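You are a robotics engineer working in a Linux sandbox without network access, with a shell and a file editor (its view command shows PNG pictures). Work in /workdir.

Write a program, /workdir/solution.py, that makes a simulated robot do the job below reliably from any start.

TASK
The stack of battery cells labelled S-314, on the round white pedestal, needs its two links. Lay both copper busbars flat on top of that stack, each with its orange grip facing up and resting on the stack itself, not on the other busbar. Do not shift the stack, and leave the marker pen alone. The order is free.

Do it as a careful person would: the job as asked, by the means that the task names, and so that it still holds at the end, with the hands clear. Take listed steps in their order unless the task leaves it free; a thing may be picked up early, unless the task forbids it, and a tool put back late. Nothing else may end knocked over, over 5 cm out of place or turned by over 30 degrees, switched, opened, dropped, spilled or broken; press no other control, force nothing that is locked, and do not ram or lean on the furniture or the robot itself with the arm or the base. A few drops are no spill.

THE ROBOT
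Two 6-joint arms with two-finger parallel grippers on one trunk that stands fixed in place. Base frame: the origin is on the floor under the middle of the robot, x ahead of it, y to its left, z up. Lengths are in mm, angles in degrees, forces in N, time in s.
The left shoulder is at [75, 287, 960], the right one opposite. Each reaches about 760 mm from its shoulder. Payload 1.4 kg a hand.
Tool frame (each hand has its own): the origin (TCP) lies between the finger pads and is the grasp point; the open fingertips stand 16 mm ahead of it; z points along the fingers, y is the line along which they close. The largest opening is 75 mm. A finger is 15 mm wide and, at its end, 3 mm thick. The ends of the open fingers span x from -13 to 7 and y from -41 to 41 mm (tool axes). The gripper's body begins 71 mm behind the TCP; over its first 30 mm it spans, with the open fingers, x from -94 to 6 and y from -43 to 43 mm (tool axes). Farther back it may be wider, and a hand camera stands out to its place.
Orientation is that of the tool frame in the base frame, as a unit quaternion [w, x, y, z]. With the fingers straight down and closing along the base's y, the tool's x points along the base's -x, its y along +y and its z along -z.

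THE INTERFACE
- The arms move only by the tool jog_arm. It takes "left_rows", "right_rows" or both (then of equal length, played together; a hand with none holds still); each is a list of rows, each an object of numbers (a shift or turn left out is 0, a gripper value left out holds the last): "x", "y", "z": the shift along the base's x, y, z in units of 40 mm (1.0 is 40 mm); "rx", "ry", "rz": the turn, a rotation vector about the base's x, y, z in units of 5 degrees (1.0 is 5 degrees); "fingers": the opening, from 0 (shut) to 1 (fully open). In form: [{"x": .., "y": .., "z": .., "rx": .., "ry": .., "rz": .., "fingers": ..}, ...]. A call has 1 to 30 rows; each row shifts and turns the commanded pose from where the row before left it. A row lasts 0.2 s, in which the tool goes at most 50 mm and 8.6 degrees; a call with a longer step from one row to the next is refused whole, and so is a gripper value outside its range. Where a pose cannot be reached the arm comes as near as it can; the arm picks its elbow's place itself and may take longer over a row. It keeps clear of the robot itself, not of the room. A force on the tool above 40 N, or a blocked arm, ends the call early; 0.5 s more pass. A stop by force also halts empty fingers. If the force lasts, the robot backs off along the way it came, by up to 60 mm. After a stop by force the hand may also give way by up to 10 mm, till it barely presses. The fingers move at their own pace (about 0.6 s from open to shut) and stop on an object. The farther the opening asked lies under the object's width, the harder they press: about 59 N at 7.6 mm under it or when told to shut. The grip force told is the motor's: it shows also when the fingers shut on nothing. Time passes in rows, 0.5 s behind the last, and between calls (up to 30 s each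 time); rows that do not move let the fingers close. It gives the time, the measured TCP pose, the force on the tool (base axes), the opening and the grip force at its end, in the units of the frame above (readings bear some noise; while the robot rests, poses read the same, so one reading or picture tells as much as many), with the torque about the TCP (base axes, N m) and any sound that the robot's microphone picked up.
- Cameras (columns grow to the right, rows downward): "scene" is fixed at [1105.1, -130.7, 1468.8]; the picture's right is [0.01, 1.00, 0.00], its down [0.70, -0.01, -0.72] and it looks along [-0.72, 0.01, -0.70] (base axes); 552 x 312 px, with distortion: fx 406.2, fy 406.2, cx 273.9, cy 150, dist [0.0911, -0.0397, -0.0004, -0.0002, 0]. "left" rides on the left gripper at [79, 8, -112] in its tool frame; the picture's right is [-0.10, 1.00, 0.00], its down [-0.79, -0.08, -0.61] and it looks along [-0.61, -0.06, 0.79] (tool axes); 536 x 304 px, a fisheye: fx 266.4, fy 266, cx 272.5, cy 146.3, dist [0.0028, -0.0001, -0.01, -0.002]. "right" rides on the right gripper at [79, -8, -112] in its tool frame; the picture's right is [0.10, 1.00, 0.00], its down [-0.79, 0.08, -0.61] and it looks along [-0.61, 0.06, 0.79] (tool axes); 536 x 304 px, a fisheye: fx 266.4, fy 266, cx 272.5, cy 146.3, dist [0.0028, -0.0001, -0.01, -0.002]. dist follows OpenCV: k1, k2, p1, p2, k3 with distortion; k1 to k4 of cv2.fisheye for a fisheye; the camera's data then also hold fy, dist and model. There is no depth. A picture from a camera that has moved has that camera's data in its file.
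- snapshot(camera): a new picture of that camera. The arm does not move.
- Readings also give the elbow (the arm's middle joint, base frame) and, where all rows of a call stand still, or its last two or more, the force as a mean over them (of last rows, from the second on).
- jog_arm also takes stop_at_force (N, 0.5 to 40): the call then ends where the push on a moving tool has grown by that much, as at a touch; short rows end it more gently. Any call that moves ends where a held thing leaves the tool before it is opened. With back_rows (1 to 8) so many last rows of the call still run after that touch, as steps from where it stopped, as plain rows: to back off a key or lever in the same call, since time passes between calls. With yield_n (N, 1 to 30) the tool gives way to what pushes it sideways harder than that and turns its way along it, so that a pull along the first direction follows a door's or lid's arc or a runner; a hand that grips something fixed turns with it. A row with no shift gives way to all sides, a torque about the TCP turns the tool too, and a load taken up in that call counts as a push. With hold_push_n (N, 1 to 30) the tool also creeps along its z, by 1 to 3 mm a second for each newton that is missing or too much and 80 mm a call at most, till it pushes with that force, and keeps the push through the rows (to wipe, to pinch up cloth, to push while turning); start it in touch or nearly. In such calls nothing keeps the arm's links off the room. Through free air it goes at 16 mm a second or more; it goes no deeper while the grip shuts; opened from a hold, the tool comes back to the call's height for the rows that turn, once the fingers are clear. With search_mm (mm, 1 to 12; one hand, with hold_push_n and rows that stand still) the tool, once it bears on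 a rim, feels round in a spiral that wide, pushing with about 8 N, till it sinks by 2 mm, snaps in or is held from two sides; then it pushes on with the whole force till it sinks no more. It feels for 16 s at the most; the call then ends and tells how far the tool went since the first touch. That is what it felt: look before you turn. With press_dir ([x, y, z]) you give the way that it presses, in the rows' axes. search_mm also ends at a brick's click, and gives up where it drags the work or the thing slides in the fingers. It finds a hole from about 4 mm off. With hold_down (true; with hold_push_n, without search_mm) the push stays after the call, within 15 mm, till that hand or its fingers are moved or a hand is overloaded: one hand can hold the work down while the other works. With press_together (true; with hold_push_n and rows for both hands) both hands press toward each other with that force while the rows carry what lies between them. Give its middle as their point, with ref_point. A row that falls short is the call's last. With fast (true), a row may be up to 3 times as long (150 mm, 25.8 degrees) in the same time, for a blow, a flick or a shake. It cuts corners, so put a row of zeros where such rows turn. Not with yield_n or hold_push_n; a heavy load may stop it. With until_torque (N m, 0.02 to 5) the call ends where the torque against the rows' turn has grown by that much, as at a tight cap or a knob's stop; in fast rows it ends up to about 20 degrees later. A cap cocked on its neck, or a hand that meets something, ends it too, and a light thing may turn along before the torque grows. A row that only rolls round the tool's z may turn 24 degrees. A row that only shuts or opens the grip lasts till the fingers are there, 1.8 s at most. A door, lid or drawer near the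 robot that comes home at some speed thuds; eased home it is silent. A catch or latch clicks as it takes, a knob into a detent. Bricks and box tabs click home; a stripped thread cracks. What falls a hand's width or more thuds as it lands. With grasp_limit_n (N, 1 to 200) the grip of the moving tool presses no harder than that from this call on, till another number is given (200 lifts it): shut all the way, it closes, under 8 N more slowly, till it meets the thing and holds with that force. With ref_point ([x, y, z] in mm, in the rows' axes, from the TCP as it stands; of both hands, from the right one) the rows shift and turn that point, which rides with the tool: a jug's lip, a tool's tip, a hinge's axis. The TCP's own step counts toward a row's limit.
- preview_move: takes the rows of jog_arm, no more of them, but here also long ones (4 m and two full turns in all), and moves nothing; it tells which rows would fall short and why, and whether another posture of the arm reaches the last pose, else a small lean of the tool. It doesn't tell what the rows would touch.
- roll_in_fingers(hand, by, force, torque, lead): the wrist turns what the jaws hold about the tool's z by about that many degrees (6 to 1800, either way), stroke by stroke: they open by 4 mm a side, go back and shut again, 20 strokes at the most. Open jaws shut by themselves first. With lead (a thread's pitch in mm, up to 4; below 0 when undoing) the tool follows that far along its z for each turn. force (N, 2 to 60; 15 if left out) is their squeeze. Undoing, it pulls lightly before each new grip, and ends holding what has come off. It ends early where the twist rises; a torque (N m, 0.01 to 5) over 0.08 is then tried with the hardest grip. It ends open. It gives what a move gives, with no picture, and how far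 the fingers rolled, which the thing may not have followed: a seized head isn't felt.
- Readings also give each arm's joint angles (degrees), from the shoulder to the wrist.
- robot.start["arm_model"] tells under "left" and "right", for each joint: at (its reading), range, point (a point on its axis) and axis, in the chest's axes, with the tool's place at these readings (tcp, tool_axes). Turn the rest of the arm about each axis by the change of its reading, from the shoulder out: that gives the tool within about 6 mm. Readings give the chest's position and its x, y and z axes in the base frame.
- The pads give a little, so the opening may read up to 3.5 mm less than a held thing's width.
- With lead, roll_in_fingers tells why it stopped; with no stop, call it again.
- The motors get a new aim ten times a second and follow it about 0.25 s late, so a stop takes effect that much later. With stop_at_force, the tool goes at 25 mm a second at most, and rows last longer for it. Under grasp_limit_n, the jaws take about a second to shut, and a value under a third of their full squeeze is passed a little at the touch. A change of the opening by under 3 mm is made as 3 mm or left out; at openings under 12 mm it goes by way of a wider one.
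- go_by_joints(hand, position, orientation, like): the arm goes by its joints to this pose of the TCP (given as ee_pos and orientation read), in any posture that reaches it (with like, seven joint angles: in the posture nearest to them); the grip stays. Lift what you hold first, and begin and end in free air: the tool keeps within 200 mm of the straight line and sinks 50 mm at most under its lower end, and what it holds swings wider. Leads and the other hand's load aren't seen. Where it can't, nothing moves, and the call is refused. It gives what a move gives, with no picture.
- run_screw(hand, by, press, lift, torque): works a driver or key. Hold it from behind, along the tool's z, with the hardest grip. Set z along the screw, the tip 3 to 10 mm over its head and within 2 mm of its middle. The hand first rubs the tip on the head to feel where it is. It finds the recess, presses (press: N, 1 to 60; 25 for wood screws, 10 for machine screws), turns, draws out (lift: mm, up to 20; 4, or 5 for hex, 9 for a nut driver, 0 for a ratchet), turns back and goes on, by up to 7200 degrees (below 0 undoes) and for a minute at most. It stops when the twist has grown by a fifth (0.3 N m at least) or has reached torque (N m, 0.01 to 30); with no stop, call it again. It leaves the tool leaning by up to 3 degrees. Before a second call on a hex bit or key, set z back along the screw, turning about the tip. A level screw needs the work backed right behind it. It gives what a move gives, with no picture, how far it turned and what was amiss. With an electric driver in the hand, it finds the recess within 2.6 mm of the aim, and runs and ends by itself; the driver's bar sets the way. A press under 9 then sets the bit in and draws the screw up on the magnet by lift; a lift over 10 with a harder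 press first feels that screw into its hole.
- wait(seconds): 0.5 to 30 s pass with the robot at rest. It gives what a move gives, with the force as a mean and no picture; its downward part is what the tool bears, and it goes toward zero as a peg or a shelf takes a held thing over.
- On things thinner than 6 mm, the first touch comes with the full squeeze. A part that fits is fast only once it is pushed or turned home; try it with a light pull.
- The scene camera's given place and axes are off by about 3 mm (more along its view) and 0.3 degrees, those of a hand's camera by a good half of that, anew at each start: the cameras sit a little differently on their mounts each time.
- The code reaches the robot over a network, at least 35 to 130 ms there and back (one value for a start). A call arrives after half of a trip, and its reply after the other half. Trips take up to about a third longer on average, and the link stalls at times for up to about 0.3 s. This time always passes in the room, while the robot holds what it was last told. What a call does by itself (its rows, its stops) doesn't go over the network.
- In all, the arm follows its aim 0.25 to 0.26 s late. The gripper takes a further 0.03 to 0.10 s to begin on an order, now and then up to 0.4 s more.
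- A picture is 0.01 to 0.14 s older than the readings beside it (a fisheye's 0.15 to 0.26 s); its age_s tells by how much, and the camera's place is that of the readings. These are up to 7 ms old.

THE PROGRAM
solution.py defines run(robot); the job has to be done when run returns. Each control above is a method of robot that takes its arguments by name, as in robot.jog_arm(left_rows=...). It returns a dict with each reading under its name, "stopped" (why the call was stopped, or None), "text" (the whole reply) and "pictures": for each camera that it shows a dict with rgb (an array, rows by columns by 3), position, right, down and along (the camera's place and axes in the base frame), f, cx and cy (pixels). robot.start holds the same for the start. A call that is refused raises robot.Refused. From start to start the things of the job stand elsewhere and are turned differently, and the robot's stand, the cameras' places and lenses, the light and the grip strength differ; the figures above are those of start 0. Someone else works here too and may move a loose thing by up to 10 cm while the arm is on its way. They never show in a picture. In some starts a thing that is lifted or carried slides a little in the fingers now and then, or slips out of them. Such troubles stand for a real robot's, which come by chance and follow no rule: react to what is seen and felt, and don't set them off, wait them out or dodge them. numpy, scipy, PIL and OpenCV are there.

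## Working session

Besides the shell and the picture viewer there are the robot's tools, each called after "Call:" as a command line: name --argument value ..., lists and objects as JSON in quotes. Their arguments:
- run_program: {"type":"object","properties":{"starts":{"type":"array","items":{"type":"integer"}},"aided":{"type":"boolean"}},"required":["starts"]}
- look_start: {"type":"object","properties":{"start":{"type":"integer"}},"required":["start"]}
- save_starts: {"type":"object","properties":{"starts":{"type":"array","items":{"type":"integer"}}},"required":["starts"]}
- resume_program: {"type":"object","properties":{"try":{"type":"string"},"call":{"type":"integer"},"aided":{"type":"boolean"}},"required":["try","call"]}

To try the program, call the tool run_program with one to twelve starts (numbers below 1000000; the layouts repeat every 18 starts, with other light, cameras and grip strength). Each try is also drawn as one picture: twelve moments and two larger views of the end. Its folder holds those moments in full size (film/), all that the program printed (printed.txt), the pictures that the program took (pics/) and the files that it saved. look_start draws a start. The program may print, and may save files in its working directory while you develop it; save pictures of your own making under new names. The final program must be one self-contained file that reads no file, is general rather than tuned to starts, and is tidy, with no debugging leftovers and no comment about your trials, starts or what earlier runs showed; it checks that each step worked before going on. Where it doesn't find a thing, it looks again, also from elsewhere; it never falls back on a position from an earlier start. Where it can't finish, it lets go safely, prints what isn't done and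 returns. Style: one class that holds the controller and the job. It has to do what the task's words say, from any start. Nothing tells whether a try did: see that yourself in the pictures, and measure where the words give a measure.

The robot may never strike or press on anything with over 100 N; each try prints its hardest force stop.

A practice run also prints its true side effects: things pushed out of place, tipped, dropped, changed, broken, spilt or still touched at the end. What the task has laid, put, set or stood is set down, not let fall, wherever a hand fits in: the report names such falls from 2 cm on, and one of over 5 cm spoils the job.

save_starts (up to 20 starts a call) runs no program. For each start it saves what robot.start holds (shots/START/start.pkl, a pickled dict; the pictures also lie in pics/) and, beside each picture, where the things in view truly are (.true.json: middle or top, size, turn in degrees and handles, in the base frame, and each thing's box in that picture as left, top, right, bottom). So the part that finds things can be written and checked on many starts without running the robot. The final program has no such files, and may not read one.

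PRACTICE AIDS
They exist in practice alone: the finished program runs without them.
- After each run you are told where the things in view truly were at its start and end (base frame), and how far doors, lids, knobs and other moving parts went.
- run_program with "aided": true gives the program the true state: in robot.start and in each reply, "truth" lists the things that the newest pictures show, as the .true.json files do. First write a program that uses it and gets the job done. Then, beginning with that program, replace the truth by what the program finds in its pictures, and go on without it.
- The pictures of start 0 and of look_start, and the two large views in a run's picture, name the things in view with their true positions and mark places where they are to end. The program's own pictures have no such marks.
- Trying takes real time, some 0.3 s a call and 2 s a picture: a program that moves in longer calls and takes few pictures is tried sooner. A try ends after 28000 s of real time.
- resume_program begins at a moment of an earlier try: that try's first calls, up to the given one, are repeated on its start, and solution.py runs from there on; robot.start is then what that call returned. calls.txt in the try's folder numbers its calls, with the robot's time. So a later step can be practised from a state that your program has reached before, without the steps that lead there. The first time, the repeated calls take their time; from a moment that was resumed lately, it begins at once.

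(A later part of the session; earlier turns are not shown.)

View /workdir/m0.png

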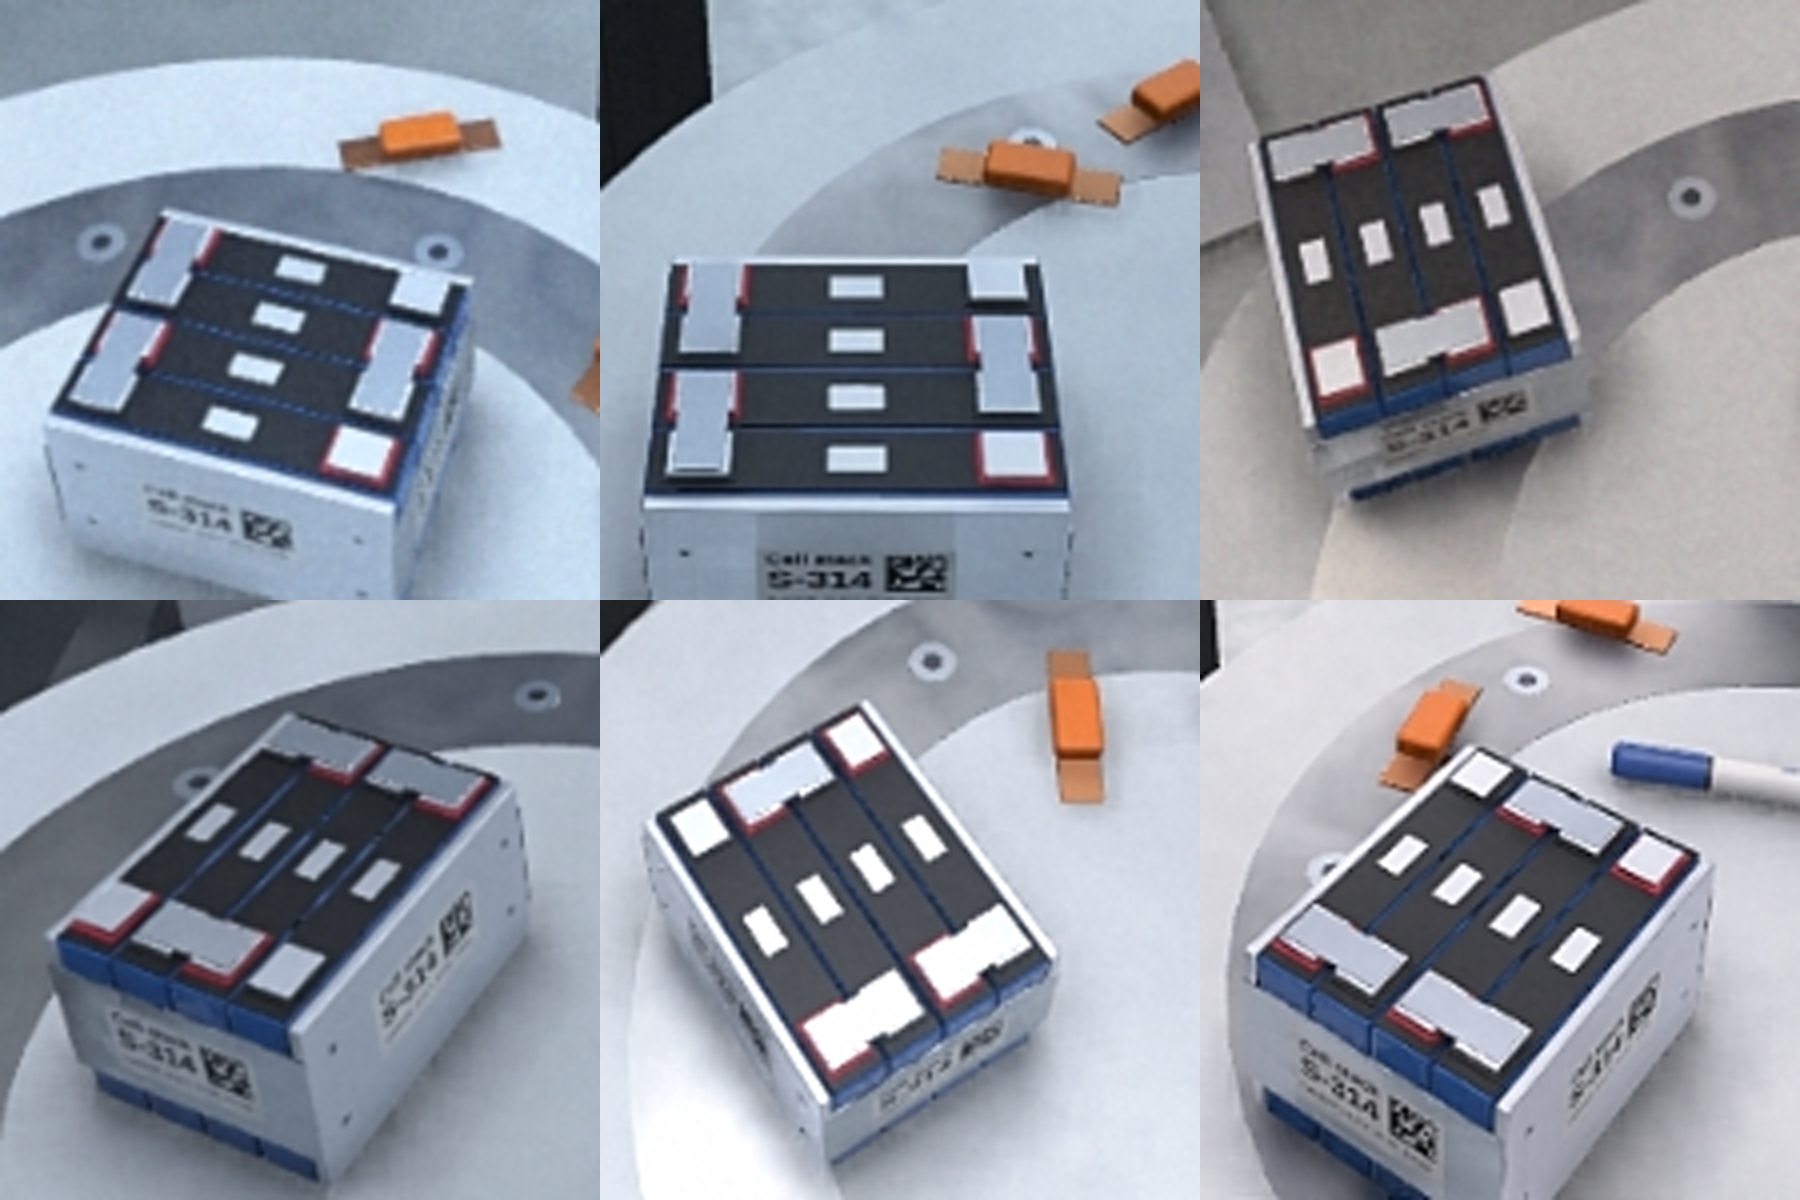

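View /workdir/m1.png

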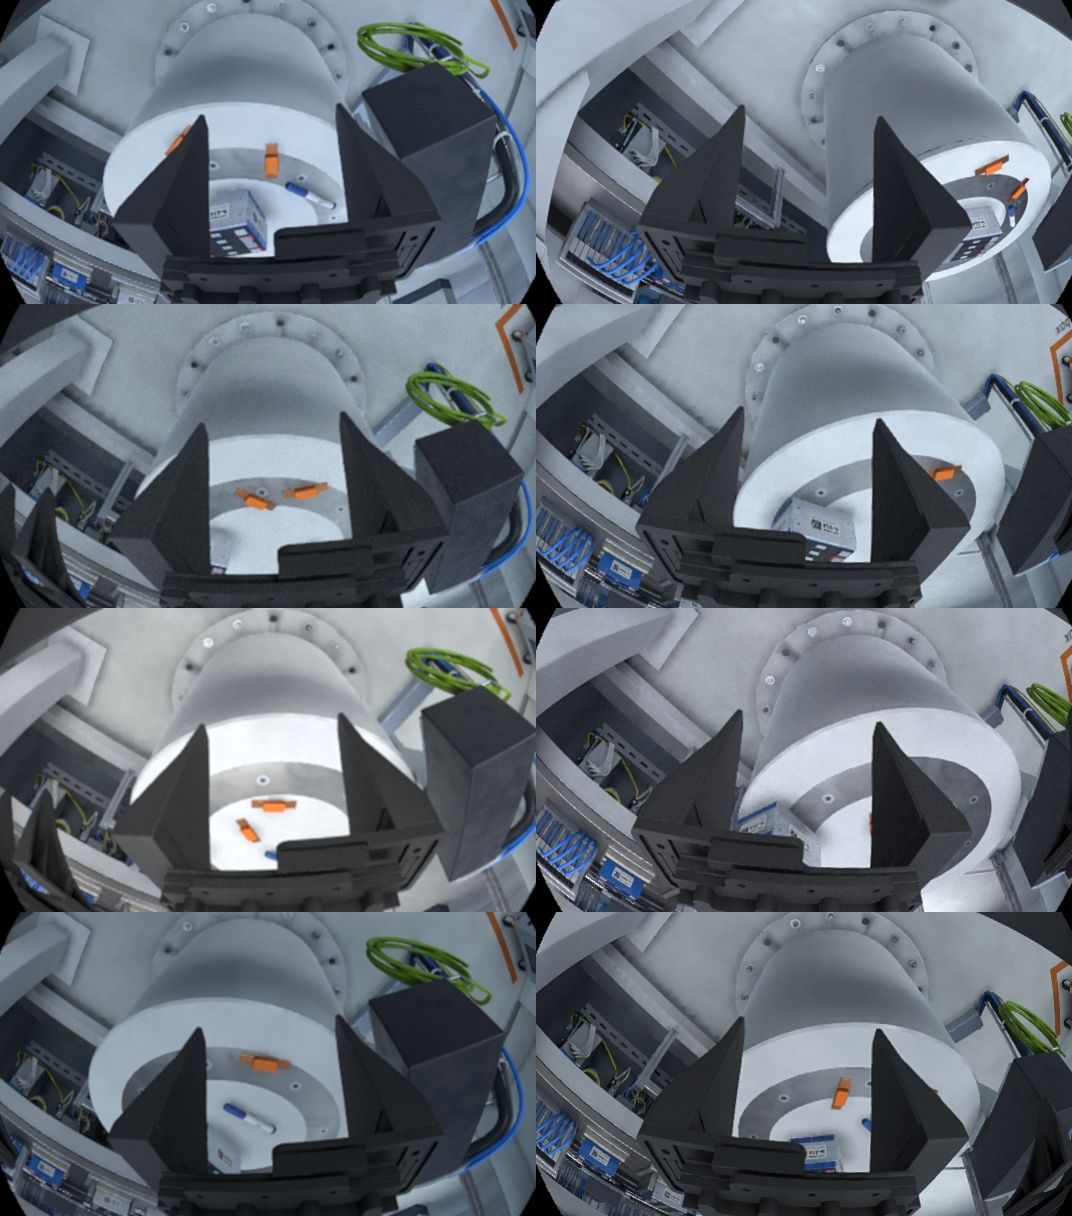

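```bash
mkdir -p /workdir/dev; cd /workdir/dev; cat > kin0.py <<'E'
import pickle,json,numpy as np
from scipy.spatial.transform import Rotation as Rot
np.set_printoptions(precision=2,suppress=True,linewidth=160)
def fk(m,q):
    R=np.eye(3);t=np.zeros(3);pts=[];axs=[]
    for i in range(7):
        a=np.array(m['axis'][i]);p=np.array(m['point'][i])
        pts.append(R@p+t);axs.append(R@a)
        if np.linalg.norm(a)<.5: continue
        Ri=Rot.from_rotvec(a/np.linalg.norm(a)*np.radians(q[i]-m['at'][i])).as_matrix()
        t=t+R@(p-Ri@p);R=R@Ri
    return R@np.array(m['tcp'])+t,R@np.array(m['tool_axes']).T,np.array(pts),np.array(axs)
if __name__=='__main__':
  for s in (0,1,5):
    d=pickle.load(open(f'../shots/{s}/start.pkl','rb'))
    for h in ('left','right'):
        m=d['arm_model'][h]
        p,R,pts,axs=fk(m,[0,0,0,90,90,90,0])
        print(s,h,p,R.round(3).tolist());print(np.hstack([pts,axs]))
E
python3 kin0.py; cd ..; python3 -c "
import json,numpy as np
for s in range(18):
    t=json.load(open(f'shots/{s}/pics/000_scene.true.json'))
    o=f'{s:2d} '
    for x in t['things'][:3]:
        c=np.array(x['centre'][:2]);l=c-[60,300];r=c-[60,-300]
        f=lambda v:((x['yaw']-np.degrees(np.arctan2(v[1],v[0]))+90)%180-90)
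        o+=f\"{x['name'][:4]} L{np.hypot(*l):4.0f}/{f(l):4.0f} R{np.hypot(*r):4.0f}/{f(r):4.0f} | \"
    print(o)
"
```

```text
0 left [281.01 300.06  83.74] [[-1.0, 0.0, -0.0], [0.0, 1.0, 0.0], [0.0, 0.0, -1.0]]
[[ 60.   300.   -40.9    0.     0.    -1.  ]
 [ 79.95 299.99   0.     0.     1.     0.  ]
 [ 79.95 299.99   0.     0.     0.     0.  ]
 [ 80.   300.   263.99   0.     1.     0.  ]
 [324.99 300.   324.01   0.     1.    -0.  ]
 [364.47 299.99 249.96   1.    -0.    -0.  ]
 [325.02 299.97 214.71   0.    -0.     1.  ]]
0 right [ 281.05 -300.     83.72] [[-1.0, -0.0, 0.0], [-0.0, 1.0, -0.0], [-0.0, -0.0, -1.0]]
[[  60.   -300.    -40.9     0.      0.      1.  ]
 [  79.98 -299.96   -0.     -0.      1.      0.  ]
 [  79.98 -299.96   -0.      0.      0.      0.  ]
 [  80.   -300.    264.     -0.      1.     -0.  ]
 [ 325.   -299.95  324.05   -0.      1.      0.  ]
 [ 364.51 -299.98  249.99   -1.     -0.     -0.  ]
 [ 324.99 -300.02  214.75    0.     -0.     -1.  ]]
1 left [281.04 300.04  83.76] [[-1.0, 0.0, 0.0], [0.0, 1.0, 0.0], [-0.0, 0.0, -1.0]]
[[ 60.   300.   -40.9    0.     0.    -1.  ]
 [ 80.02 299.92   0.     0.     1.     0.  ]
 [ 80.02 299.92   0.     0.     0.     0.  ]
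 [ 79.94 299.94 264.04   0.     1.    -0.  ]
 [325.04 299.97 323.99   0.     1.    -0.  ]
 [364.45 299.99 249.98   1.    -0.     0.  ]
 [324.98 300.06 214.68  -0.    -0.     1.  ]]
1 right [ 281.   -299.99   83.72] [[-1.0, -0.0, 0.0], [-0.0, 1.0, -0.0], [-0.0, -0.0, -1.0]]
[[  60.   -300.    -40.9     0.      0.      1.  ]
 [  80.02 -299.93    0.      0.      1.      0.  ]
 [  80.02 -299.93    0.      0.      0.      0.  ]
 [  79.98 -299.92  264.01    0.      1.     -0.  ]
 [ 324.95 -300.    324.      0.      1.     -0.  ]
 [ 364.44 -300.01  250.03   -1.      0.     -0.  ]
 [ 324.97 -299.96  214.7     0.     -0.     -1.  ]]
5 left [281.   299.98  83.69] [[-1.0, 0.0, -0.0], [-0.0, 1.0, 0.0], [0.0, 0.0, -1.0]]
[[ 60.   300.   -40.9    0.     0.    -1.  ]
 [ 79.99 299.94   0.    -0.     1.     0.  ]
 [ 79.99 299.94   0.     0.     0.     0.  ]
 [ 80.04 299.96 264.04  -0.     1.    -0.  ]
 [325.06 299.99 323.95  -0.     1.    -0.  ]
 [364.49 300.03 249.92   1.    -0.    -0.  ]
 [325.03 300.02 214.63   0.    -0.     1.  ]]
5 right [ 281.03 -300.07   83.66] [[-1.0, -0.0, -0.0], [-0.0, 1.0, -0.0], [0.0, -0.0, -1.0]]
[[  60.   -300.    -40.9     0.      0.      1.  ]
 [  79.98 -299.93    0.      0.      1.      0.  ]
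 [  79.98 -299.93    0.      0.      0.      0.  ]
 [  79.98 -299.93  263.99    0.      1.     -0.  ]
 [ 324.98 -300.01  323.99    0.      1.     -0.  ]
 [ 364.52 -300.04  249.98   -1.      0.      0.  ]
 [ 325.05 -300.02  214.69   -0.     -0.     -1.  ]]
 0 copp L 719/ -28 R 582/ -82 | cell L 812/  10 R 735/ -35 | copp L 475/  78 R 624/  14 | 
 1 copp L 521/  36 R 611/ -27 | cell L 718/ -89 R 620/  38 | copp L 551/  -0 R 704/ -56 | 
 2 copp L 544/ -14 R 495/ -84 | cell L 705/ -55 R 694/  75 | copp L 533/  11 R 647/ -50 | 
 3 copp L 565/ -16 R 491/ -85 | cell L 872/  37 R 740/  -6 | copp L 488/  82 R 527/  10 | 
 4 copp L 784/  80 R 602/  30 | cell L 865/  75 R 766/  33 | copp L 602/ -66 R 597/  54 | 
 5 copp L 659/  45 R 703/  -7 | cell L 805/  72 R 768/  27 | copp L 516/  89 R 565/  21 | 
 6 copp L 532/  37 R 489/ -35 | cell L 712/  54 R 688/   4 | copp L 534/ -68 R 598/  48 | 
 7 copp L 522/ -34 R 599/  82 | cell L 719/ -70 R 665/  59 | copp L 570/  -2 R 673/ -59 | 
 8 copp L 622/  62 R 518/  -1 | cell L 792/  67 R 737/  21 | copp L 593/  63 R 701/   9 | 
 9 copp L 564/  79 R 622/  18 | cell L 769/ -83 R 681/  49 | copp L 510/ -62 R 669/  59 | 
10 copp L 678/  43 R 662/ -10 | cell L 816/  77 R 629/  30 | copp L 577/ -75 R 624/  45 | 
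11 copp L 571/ -20 R 534/ -86 | cell L 774/ -36 R 665/ -85 | copp L 475/  55 R 588/ -13 | 
12 copp L 791/  -2 R 604/ -51 | cell L 902/ -77 R 770/  61 | copp L 584/  15 R 550/ -49 | 
13 copp L 584/  32 R 569/ -31 | cell L 792/  44 R 771/  -1 | copp L 479/ -86 R 634/  31 | 
14 copp L 658/  88 R 600/  32 | cell L 785/  89 R 661/  41 | copp L 524/ -41 R 642/  78 | 
15 copp L 582/ -60 R 504/  53 | cell L 759/ -18 R 638/ -68 | copp L 447/ -55 R 535/  50 | 
16 copp L 570/  20 R 500/ -48 | cell L 701/  68 R 744/  19 | copp L 501/   2 R 651/ -59 | 
17 copp L 569/  -9 R 644/ -68 | cell L 695/  35 R 606/ -20 | copp L 436/  27 R 529/ -49 | 
```

```bash
cd /workdir; cat > solution.py <<'E'
import numpy as np, pickle, time
from scipy.spatial.transform import Rotation as Rot
np.set_printoptions(precision=1,suppress=True,linewidth=160)
def Rq(q): return Rot.from_quat([q[1],q[2],q[3],q[0]]).as_matrix()
def tool(head,tilt,roll=0):
    return Rot.from_euler('z',head,degrees=True).as_matrix()@Rot.from_euler('y',-tilt,degrees=True).as_matrix()@np.diag([-1.,1,-1])@Rot.from_euler('z',roll,degrees=True).as_matrix()
class C:
    def __init__(s,robot):
        s.r=robot;s.last=robot.start;s.log=[]
        s.cmd={h:(np.array(s.last[h+'_ee_pos']),Rq(s.last[h+'_orientation'])) for h in('left','right')}
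    def rows(s,h,p,R,step=30,turn=7,fingers=None):
        p0,R0=s.cmd[h];d=np.array(p)-p0;rv=np.degrees(Rot.from_matrix(R@R0.T).as_rotvec())
        n=int(max(1,np.ceil(np.linalg.norm(d)/step),np.ceil(np.linalg.norm(rv)/turn)))
        row=dict(zip(('x','y','z','rx','ry','rz'),map(float,np.r_[d/40/n,rv/5/n])))
        if fingers is not None: row['fingers']=fingers
        return [dict(row) for _ in range(n)]
    def go(s,h,p,R,**k):
        rows=s.rows(h,p,R,**k)
        r=s.r.jog_arm(**{h+'_rows':rows});s.last=r;s.cmd[h]=(np.array(p,float),R)
        e=np.array(r[h+'_ee_pos'])-p;er=np.degrees(Rot.from_matrix(Rq(r[h+'_orientation'])@R.T).as_rotvec())
        print(h,'t',r['time'],'cmd',np.array(p),'err',e,er,'F',r[h+'_contact_force'],'q',r[h+'_joint angles'],r['stopped'],list(r.get('pictures',{})))
        return r
    def snap(s,c):
        r=s.r.snapshot(camera=c);s.log.append((c,r,s.last));return r
def run(robot):
    c=C(robot)
    r=c.go('right',[450,-150,1000],tool(20,30));print(r['text']);print(r.keys())
    r=c.snap('scene');print(r['text']);print(r.keys());c.snap('right')
    print(robot.preview_move(right_rows=c.rows('right',[820,-150,950],tool(20,30),step=200))['text'])
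    c.go('left',[500,150,1000],tool(-40,40))
    c.go('right',[560,-100,950],tool(20,60));c.snap('scene');c.snap('left');c.snap('right')
    c.go('right',[700,-150,950],tool(15,70));c.snap('scene');c.snap('left');c.snap('right')
    c.go('right',[780,-177,930],tool(10,75));c.snap('scene');c.snap('left');c.snap('right')
    c.go('right',[780,-177,930],tool(10,75),fingers=0.0);c.snap('right')
    c.go('right',[780,-177,930],tool(10,75),fingers=0.5)
    c.go('right',[550,-50,950],tool(80,45),fingers=1.0);c.snap('scene');c.snap('left');c.snap('right')
    pickle.dump(c.log,open('log.pkl','wb'))
E
```

```text
(no output)
```

Call:
run_program --starts '[3]' --aided true

```text
start 3: the program ran to its end; ended at 14 s after 24 calls; force stops 0; side effects: none; picture: runs/002_start3/film.png
truly, at the start (base frame, mm): copper busbar middle [491.0, -65.0, 777.0], turned 124.0 degrees; cell stack middle [790.0, -177.0, 818.0], turned -176.0 degrees; copper busbar middle [469.0, 33.0, 777.0], turned -131.0 degrees
truly, at the end (base frame, mm): copper busbar middle [491.0, -65.0, 777.0], turned 124.0 degrees; cell stack middle [790.0, -177.0, 818.0], turned -176.0 degrees; copper busbar middle [469.0, 33.0, 777.0], turned -131.0 degrees; marker pen middle [701.0, 147.0, 779.0], turned -135.0 degrees
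 0.0, 86.0, 49.8, 91.1, 1.3] None []
time: 1.8
left_ee_pos: [256.4, 96.2, 1022.5]
left_orientation: [0.003, 0.001, 1.0, 0.0]
left_contact_force: [-0.8, -0.4, 0.8]
left_ft_torque: [0.01, 0.0, -0.02]
left_gripper_width: 75.0
left_grip_force: 0.0
left_joint angles: [40.4, 9.9, 0.0, 84.0, 85.8, 90.3, 40.3]
left_elbow: [110.1, 257.0, 1220.0]
right_ee_pos: [449.6, -148.7, 1004.6]
right_orientation: [0.26, -0.167, 0.95, 0.043]
right_contact_force: [-1.7, 0.5, 1.1]
right_ft_torque: [-0.05, 0.07, -0.05]
right_gripper_width: 75.0
right_grip_force: 0.1
right_joint angles: [21.5, 13.7, 0.0, 86.0, 49.8, 91.1, 1.3]
right_elbow: [136.9, -270.0, 1216.1]
right joints allow a turn about the tool's z of: [120.0, -120.0]
chest position: [0.2, -0.1, 960.0]
chest axes: [[1.0, 0.0, 0.0], [0.0, 1.0, 0.0], [0.0, 0.0, 1.0]]
dict_keys(['stopped', 'text', 'time', 'left_ee_pos', 'left_orientation', 'left_contact_force', 'left_ft_torque', 'left_gripper_width', 'left_grip_force', 'left_joint angles', 'left_elbow', 'right_ee_pos', 'right_orientation', 'right_contact_force', 'right_ft_torque', 'right_gripper_width', 'right_grip_force', 'right_joint angles', 'right_elbow', "right joints allow a turn about the tool's z of", 'chest position', 'chest axes', 'truth', 'pictures'])
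taken
dict_keys(['stopped', 'text', 'taken', 'truth', 'pictures'])
right hand would fall short: row 1, 2 (row 1: the arm can't take that pose from this posture; short by 43.0 mm and 0.0 degrees; no clear posture reaches the last pose from here)
left t 4.3 cmd [ 500  150 1000] err [-3.4  1.2  1.4] [0.  0.2 0.5] F [-5.1, 0.5, -2.9] q [15.0, 17.0, 0.0, 85.9, 39.9, 74.5, -19.1] None []
right t 5.8 cmd [ 560 -100  950] err [ 1.9 -0.6  8.6] [ 0.5 -0.6 -0.2] F [0.7, 0.8, 3.0] q [22.2, 21.5, 0.0, 103.4, -5.6, 92.0, 1.5] None []
right t 7.7 cmd [ 700 -150  950] err [-2.3  1.1  4. ] [ 0.1 -0.2  0.1] F [-12.5, -0.8, -0.2] q [12.8, 43.9, 0.0, 76.8, -10.8, 87.9, -0.7] None []
right t 9.0 cmd [ 780 -177  930] err [-0.5  2.8  8.6] [-0.2 -0.7  0.5] F [-17.3, -1.9, 0.2] q [9.8, 64.6, 0.0, 46.5, -6.8, 89.4, -0.4] None []
right t 10.3 cmd [ 780 -177  930] err [0.  3.1 9.3] [-0.  -0.8  0.5] F [-2.7, 0.2, 1.0] q [9.8, 64.7, 0.0, 46.3, -6.7, 89.5, -0.3] None []
right t 11.5 cmd [ 780 -177  930] err [-0.4  2.9  8.7] [ 0.  -0.6  0.4] F [-4.1, -0.9, 0.4] q [9.8, 64.7, 0.0, 46.3, -6.5, 89.5, -0.2] None []
right t 14.3 cmd [550 -50 950] err [ 1.7 -2.4  7.4] [ 0.5 -0.8 -0.7] F [2.4, 0.3, 1.2] q [18.8, 48.0, 0.0, 47.9, 56.8, 51.9, -51.2] None []
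```

```bash
cd /workdir; ls -R runs/002_start3 | head -60; cat runs/002_start3/calls.txt | cut -c1-200 | head -30; head -3 runs/002_start3/printed.txt
```

```text
runs/002_start3:
calls.txt
film
film.png
log.pkl
pics
printed.txt
solution.py

runs/002_start3/film:
00_0s.png
01_2s.png
02_2s.png
03_6s.png
04_8s.png
05_8s.png
06_9s.png
07_9s.png
08_14s.png
09_14s.png
10_14s.png
11_14s.png

runs/002_start3/pics:
000_left.json
000_left.png
000_right.json
000_right.png
000_scene.json
000_scene.png
002_scene.json
002_scene.png
003_right.json
003_right.png
007_scene.json
007_scene.png
008_left.json
008_left.png
009_right.json
009_right.png
011_scene.json
011_scene.png
012_left.json
012_left.png
013_right.json
013_right.png
015_scene.json
015_scene.png
016_left.json
016_left.png
017_right.json
017_right.png
019_right.json
019_right.png
023_scene.json
023_scene.png
024_left.json
024_left.png
025_right.json
025_right.png
1 1.8 s jog_arm
2 1.8 s snapshot
3 1.9 s snapshot
4 1.9 s preview_move
5 4.3 s jog_arm
6 5.8 s jog_arm
7 5.9 s snapshot
8 5.9 s snapshot
9 6.0 s snapshot
10 7.7 s jog_arm
11 7.7 s snapshot
12 7.8 s snapshot
13 7.8 s snapshot
14 9.0 s jog_arm
15 9.0 s snapshot
16 9.1 s snapshot
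17 9.1 s snapshot
18 10.3 s jog_arm
19 10.4 s snapshot
20 11.5 s jog_arm
21 14.3 s jog_arm
22 14.3 s snapshot
23 14.4 s snapshot
24 14.4 s snapshot
right t 1.8 cmd [ 450 -150 1000] err [-0.4  1.3  4.6] [-0.1 -0.6 -0.1] F [-1.7, 0.5, 1.1] q [21.5, 13.7, 0.0, 86.0, 49.8, 91.1, 1.3] None []
time: 1.8
left_ee_pos: [256.4, 96.2, 1022.5]
```

View /workdir/runs/002_start3/film.png

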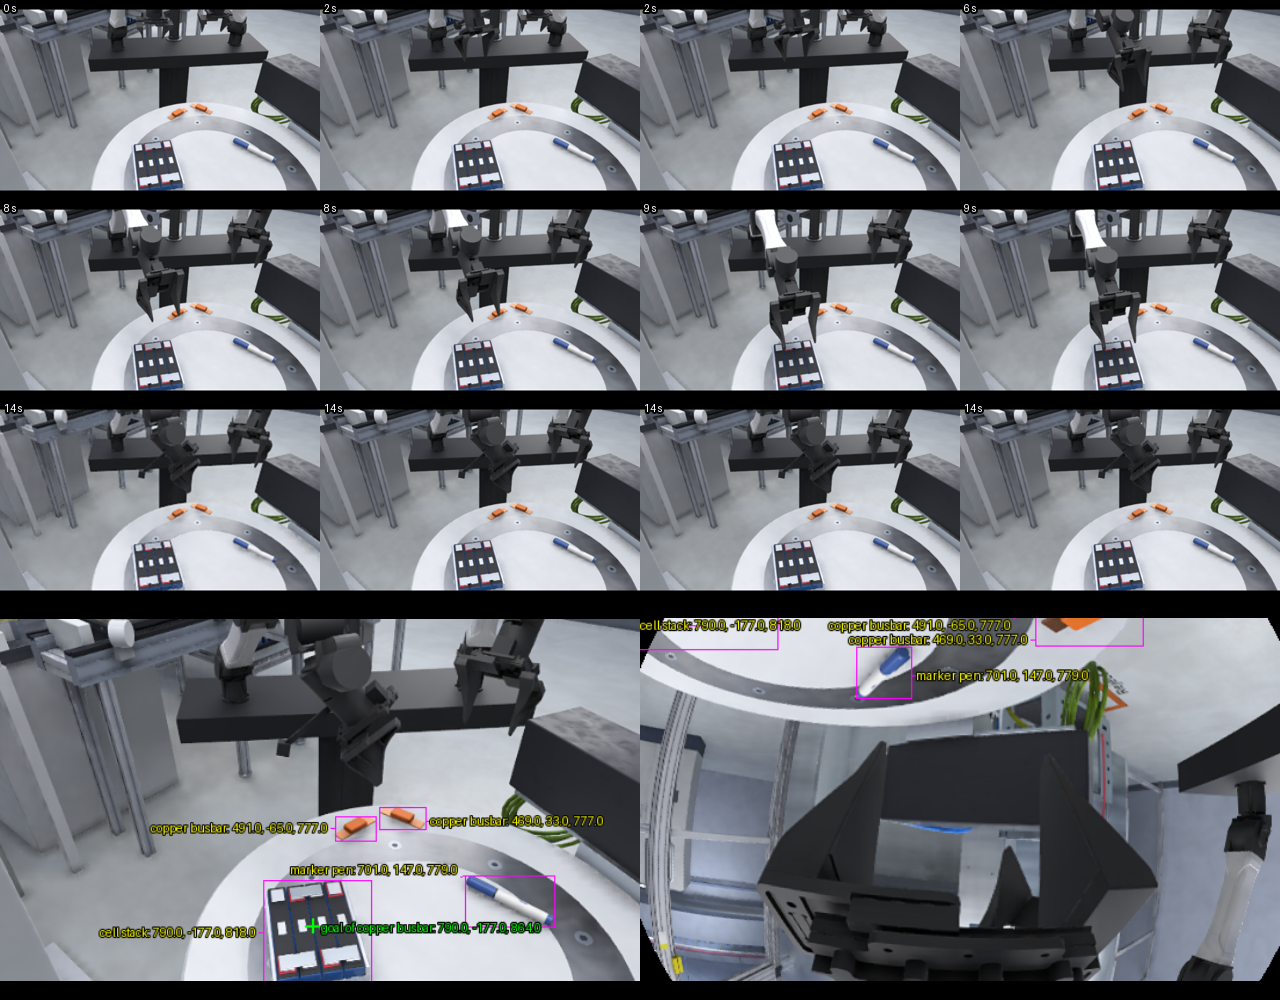

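```bash
cd /workdir; cat > dev/mont.py <<'E'
import sys,cv2,numpy as np,glob
def mont(files,out,cols=3,scale=1):
    ims=[]
    for f in files:
        im=cv2.imread(f);c=np.zeros((312,552,3),np.uint8);h,w=min(312,im.shape[0]),min(552,im.shape[1]);c[:h,:w]=im[:h,:w]
        c=cv2.resize(c,None,fx=scale,fy=scale,interpolation=cv2.INTER_CUBIC)
        cv2.putText(c,f.split('/')[-1][:-4],(5,14),0,0.45,(0,0,255),1);ims.append(c)
    while len(ims)%cols: ims.append(np.zeros_like(ims[0]))
    cv2.imwrite(out,np.vstack([np.hstack(ims[i:i+cols]) for i in range(0,len(ims),cols)]))
if __name__=='__main__':
    mont(sys.argv[3:],'/workdir/m0.png',int(sys.argv[1]),float(sys.argv[2]))
E
cd runs/002_start3/pics; python3 /workdir/dev/mont.py 3 1.1 003_right.png 008_left.png 009_right.png 012_left.png 013_right.png 015_scene.png 016_left.png 017_right.png 019_right.png 023_scene.png 024_left.png 025_right.png
python3 -c "
import cv2,numpy as np
a=cv2.imread('023_scene.png')[0:170,200:480];b=cv2.imread('015_scene.png')[70:240,150:430]
cv2.imwrite('/workdir/m1.png',cv2.resize((255*(np.vstack([a,b])/255.)**0.6).astype(np.uint8),None,fx=3.5,fy=3.5,interpolation=cv2.INTER_CUBIC))"
```

```text
(no output)
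```

View /workdir/m0.png

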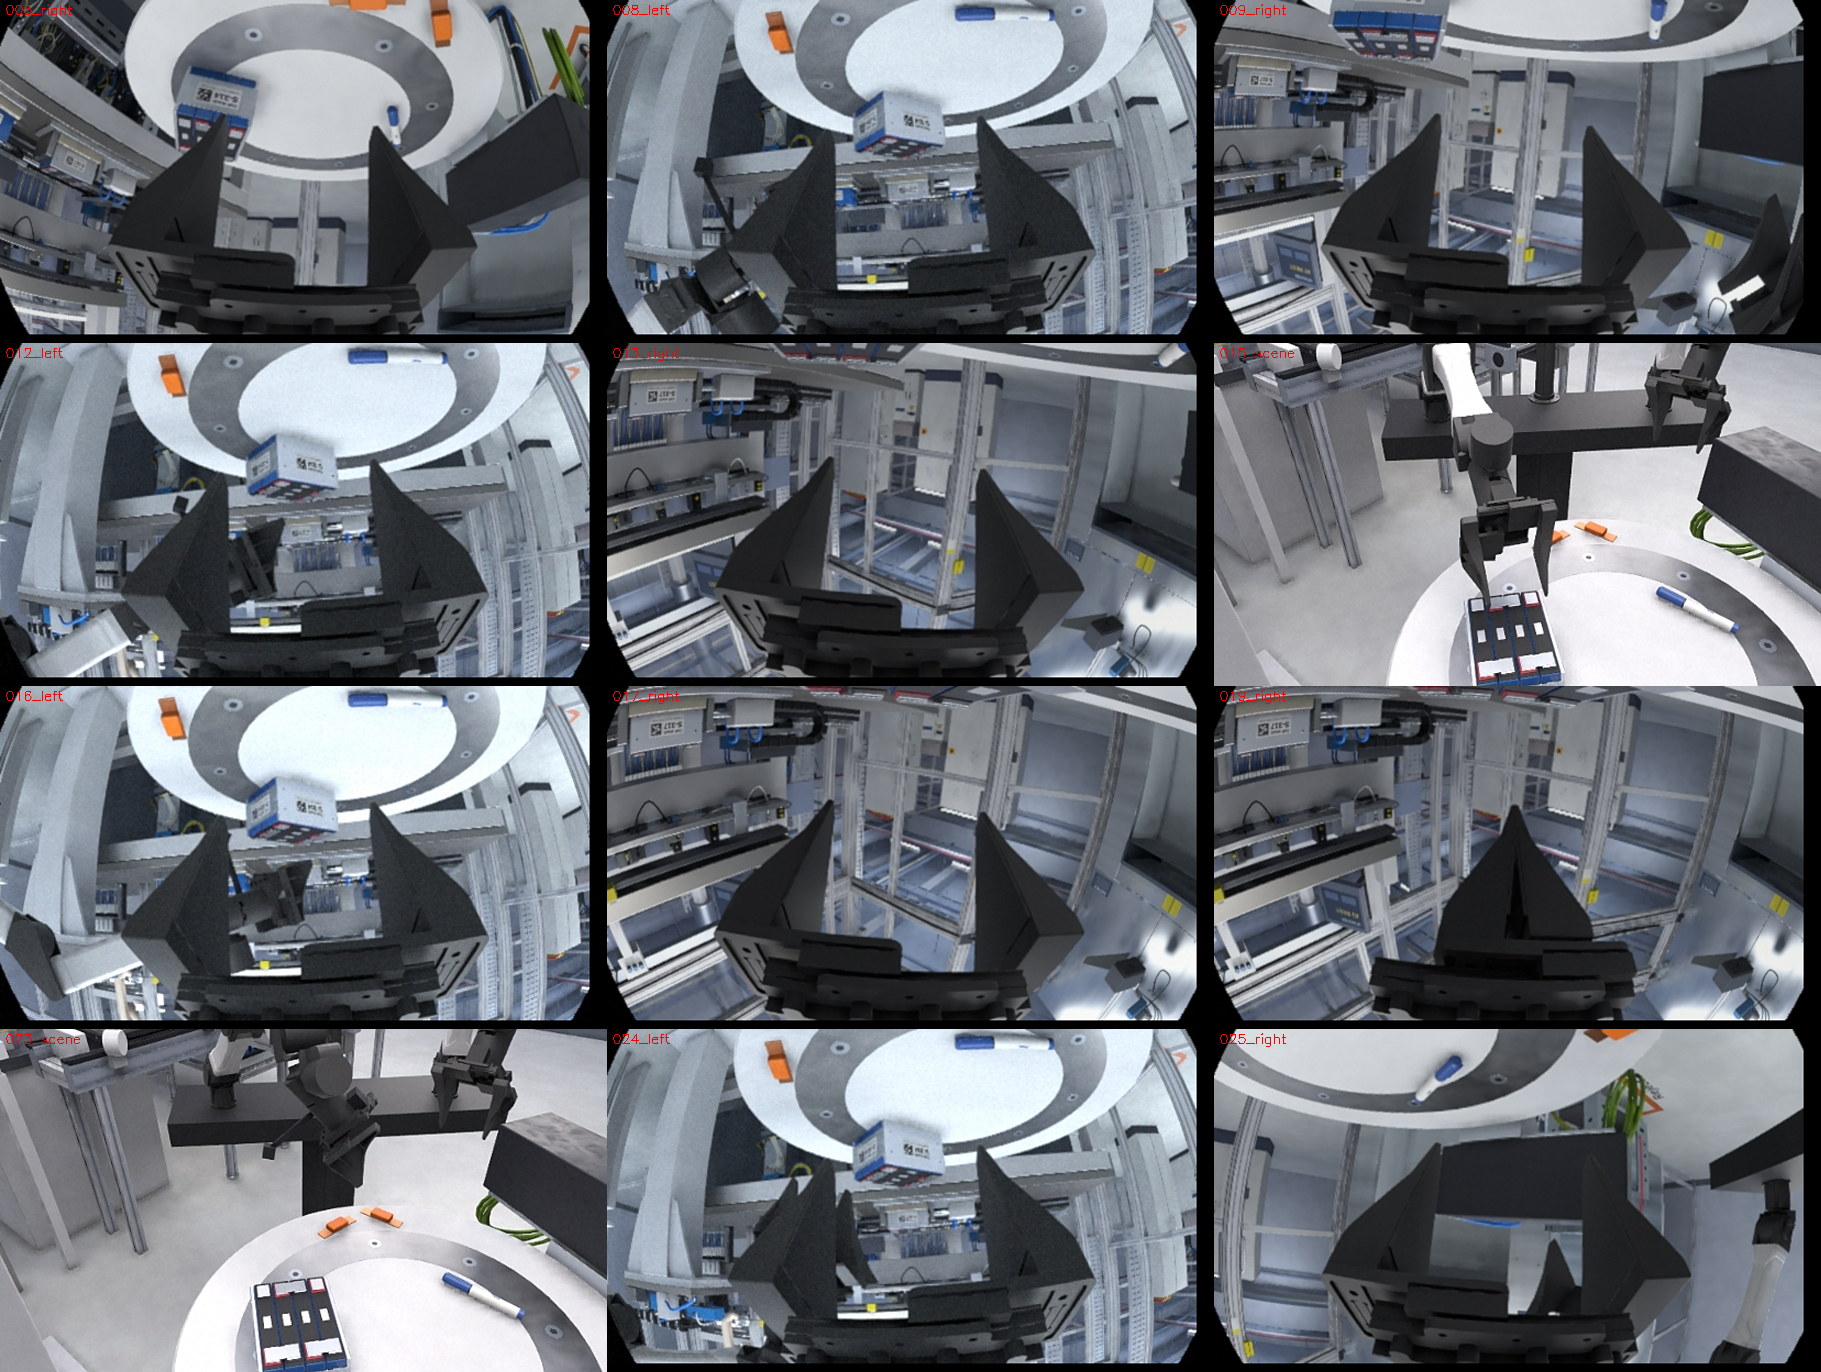

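View /workdir/m1.png

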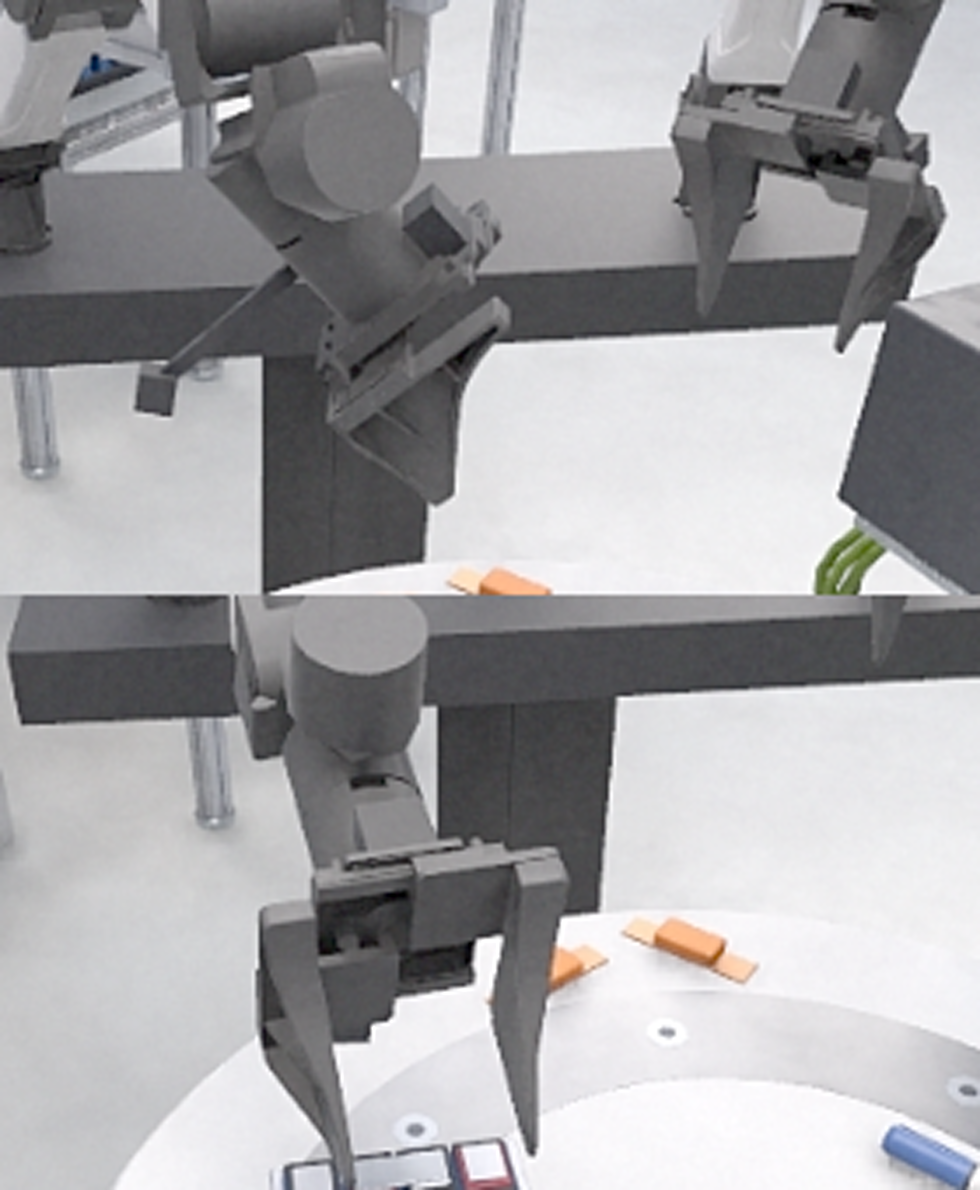

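```bash
cd /workdir; cat > dev/base.py <<'E'
import numpy as np, pickle, time
from scipy.spatial.transform import Rotation as Rot
np.set_printoptions(precision=1,suppress=True,linewidth=160)
def Rq(q): return Rot.from_quat([q[1],q[2],q[3],q[0]]).as_matrix()
def tool(head,tilt,roll=0):
    return Rot.from_euler('z',head,degrees=True).as_matrix()@Rot.from_euler('y',-tilt,degrees=True).as_matrix()@np.diag([-1.,1,-1])@Rot.from_euler('z',roll,degrees=True).as_matrix()
class C:
    def __init__(s,robot):
        s.r=robot;s.last=robot.start;s.log=[];s.truth=robot.start.get('truth')
    def pose(s,h): return np.array(s.last[h+'_ee_pos']),Rq(s.last[h+'_orientation'])
    def rows(s,h,p,R,step=30,turn=7,fingers=None):
        p0,R0=s.pose(h);d=np.array(p)-p0;rv=np.degrees(Rot.from_matrix(R@R0.T).as_rotvec())
        n=int(max(1,np.ceil(np.linalg.norm(d)/step),np.ceil(np.linalg.norm(rv)/turn)))
        row=dict(zip(('x','y','z','rx','ry','rz'),map(float,np.r_[d/40/n,rv/5/n])))
        if fingers is not None: row['fingers']=fingers
        return [dict(row) for _ in range(n)]
    def show(s,h,tag,extra=''):
        r=s.last
        print(tag,h[0],'t',r['time'],'p',r[h+'_ee_pos'],extra,'F',r[h+'_contact_force'],'w',r[h+'_gripper_width'],r[h+'_grip_force'],'q',np.delete(r[h+'_joint angles'],2),r['stopped'] or '')
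    def go(s,h,p,R,step=30,turn=7,fingers=None,**k):
        rows=s.rows(h,p,R,step,turn,fingers)
        r=s.r.jog_arm(**{h+'_rows':rows},**k);s.last=r
        e=np.array(r[h+'_ee_pos'])-p;er=np.degrees(Rot.from_matrix(Rq(r[h+'_orientation'])@R.T).as_rotvec())
        s.show(h,'go',f'err {e} {er}')
        return r
    def shift(s,h,d,n=1,fingers=None,**k):
        row=dict(zip('xyz',map(float,np.array(d)/40/n)))
        if fingers is not None: row['fingers']=fingers
        s.last=s.r.jog_arm(**{h+'_rows':[dict(row) for _ in range(n)]},**k);s.show(h,f'shift{d}');return s.last
    def snap(s,c):
        r=s.r.snapshot(camera=c);s.log.append((c,r,s.last));s.truth=r.get('truth');return r
    def things(s):
        t=s.truth['things'] if isinstance(s.truth,dict) else s.truth
        return t
    def pt(s):
        print('  truth',[(t['name'][:4],t['centre'],t['yaw'],t['tilt'],t['foot_top_z']) for t in s.things()])
    def save(s): pickle.dump(s.log,open('log.pkl','wb'))
E
cat > dev/e2.py <<'E'
def run(robot):
    c=C(robot);h='right'
    print(c.truth)
    T=c.things();bar=[t for t in T if 'bus' in t['name']][0];st=[t for t in T if 'stack' in t['name']][0]
    b=np.array(bar['centre']);S=np.array(st['centre'])
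    for p,hd,tl in [(b+[-30,-10,120],20,0),(b+[-10,-10,60],20,5),(b+[0,0,50],80,15),(S+[-110,-30,110],15,15),(S+[-90,-20,130],15,30),(S+[-50,0,100],15,45)]:
        c.go(h,p,tool(hd,tl));c.go(h,p,tool(hd,tl));c.snap(h)
    R=tool(-10,42);z=R[:,2]
    g=np.array([b[0],b[1],770+18.])-np.array([z[0],z[1],0])*8
    p=g-z*80
    c.go(h,[p[0],p[1],930],R)
    for d in (80,50,30):
        c.go(h,g-z*d,R);c.go(h,g-z*d,R);c.snap(h)
    c.snap('scene')
    c.go(h,g+[0,0,15],R);c.snap(h)
    for i in range(9): c.shift(h,[0,0,-3])
    c.snap(h);c.snap('scene');c.pt()
    c.shift(h,[0,0,0],1,fingers=0,grasp_limit_n=20);print(c.last['text']);c.snap(h);c.pt()
    c.shift(h,[0,0,40],4);c.snap(h);c.pt()
    c.shift(h,[0,0,90],4);c.snap(h);c.pt()
    R=tool(36,45)
    p=np.array([S[0]-15,S[1]-10,864+18+25.])
    c.go(h,p,R);c.go(h,p,R);c.snap(h);c.snap('scene');c.pt()
    for i in range(12):
        c.shift(h,[0,0,-3]);c.truth=c.last['truth'];c.pt()
    c.snap(h)
    c.shift(h,[0,0,0],1,fingers=.8);c.snap('scene');c.pt()
    c.shift(h,[-30,-10,50],4);c.snap(h);c.pt()
    c.save()
E
cat dev/base.py dev/e2.py > solution.py
```

```text
(no output)
```

Call:
run_program --starts '[15]' --aided true

```text
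start 15: the program ran to its end; ended at 54 s after 69 calls; force stops 0; side effects: none; picture: runs/003_start15/film.png
truly, at the start (base frame, mm): copper busbar middle [509.0, -71.0, 777.0], turned -100.0 degrees; cell stack middle [678.0, -141.0, 818.0], turned 126.0 degrees; copper busbar middle [445.0, 72.0, 777.0], turned 94.0 degrees
truly, at the end (base frame, mm): copper busbar middle [499.0, -73.0, 777.0], turned -97.0 degrees; cell stack middle [678.0, -141.0, 818.0], turned 126.0 degrees; copper busbar middle [445.0, 72.0, 777.0], turned 94.0 degrees; marker pen middle [657.0, 91.0, 779.0], turned -135.0 degrees
1.5, 1.9] w 0.0 0.0 q [ 10.4  57.1  49.9  31.3  72.1 -18.8] 
  truth [('copp', [499.0, -73.0, 777.0], -97.0, 0, [770.0, 784.0]), ('cell', [678.0, -141.0, 818.0], 126.0, 0, [770.0, 866.0]), ('copp', [445.0, 72.0, 777.0], 94.0, 0, [770.0, 784.0]), ('mark', [657.0, 91.0, 779.0], -135.0, 0, [770.0, 788.0])]
shift[0, 0, -3] r t 49.1 p [662.8, -150.7, 882.8]  F [-0.9, 0.4, 2.5] w 0.0 0.0 q [ 10.4  57.2  50.3  30.8  72.2 -18.8] 
  truth [('copp', [499.0, -73.0, 777.0], -97.0, 0, [770.0, 784.0]), ('cell', [678.0, -141.0, 818.0], 126.0, 0, [770.0, 866.0]), ('copp', [445.0, 72.0, 777.0], 94.0, 0, [770.0, 784.0]), ('mark', [657.0, 91.0, 779.0], -135.0, 0, [770.0, 788.0])]
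shift[0, 0, -3] r t 49.9 p [663.1, -150.8, 880.0]  F [0.4, -0.6, 1.3] w 0.0 0.2 q [ 10.4  57.3  50.6  30.3  72.1 -18.8] 
  truth [('copp', [499.0, -73.0, 777.0], -97.0, 0, [770.0, 784.0]), ('cell', [678.0, -141.0, 818.0], 126.0, 0, [770.0, 866.0]), ('copp', [445.0, 72.0, 777.0], 94.0, 0, [770.0, 784.0]), ('mark', [657.0, 91.0, 779.0], -135.0, 0, [770.0, 788.0])]
shift[0, 0, -3] r t 50.7 p [663.1, -150.5, 876.5]  F [7.0, 0.8, 1.9] w 0.0 0.1 q [ 10.4  57.3  51.4  29.5  72.1 -18.8] 
  truth [('copp', [499.0, -73.0, 777.0], -97.0, 0, [770.0, 784.0]), ('cell', [678.0, -141.0, 818.0], 126.0, 0, [770.0, 866.0]), ('copp', [445.0, 72.0, 777.0], 94.0, 0, [770.0, 784.0]), ('mark', [657.0, 91.0, 779.0], -135.0, 0, [770.0, 788.0])]
shift[0, 0, -3] r t 51.4 p [662.9, -150.7, 871.8]  F [-0.9, 0.2, 0.7] w 0.0 0.1 q [ 10.4  57.8  51.4  29.4  72.1 -18.8] 
  truth [('copp', [499.0, -73.0, 777.0], -97.0, 0, [770.0, 784.0]), ('cell', [678.0, -141.0, 818.0], 126.0, 0, [770.0, 866.0]), ('copp', [445.0, 72.0, 777.0], 94.0, 0, [770.0, 784.0]), ('mark', [657.0, 91.0, 779.0], -135.0, 0, [770.0, 788.0])]
shift[0, 0, 0] r t 52.7 p [665.7, -150.3, 872.0]  F [-4.0, -0.1, -0.1] w 59.9 0.0 q [ 10.4  57.7  52.2  27.7  71.9 -18.8] 
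  truth [('copp', [499.0, -73.0, 777.0], -97.0, 0, [770.0, 784.0]), ('cell', [678.0, -141.0, 818.0], 126.0, 0, [770.0, 866.0]), ('copp', [445.0, 72.0, 777.0], 94.0, 0, [770.0, 784.0]), ('mark', [657.0, 91.0, 779.0], -135.0, 0, [770.0, 788.0])]
shift[-30, -10, 50] r t 54.2 p [635.2, -159.5, 910.2]  F [9.7, 1.9, 1.4] w 59.9 0.1 q [ 10.   47.7  61.1  30.   71.8 -18.9] 
  truth [('copp', [499.0, -73.0, 777.0], -97.0, 0, [770.0, 784.0]), ('cell', [678.0, -141.0, 818.0], 126.0, 0, [770.0, 866.0]), ('copp', [445.0, 72.0, 777.0], 94.0, 0, [770.0, 784.0]), ('mark', [657.0, 91.0, 779.0], -135.0, 0, [770.0, 788.0])]
```

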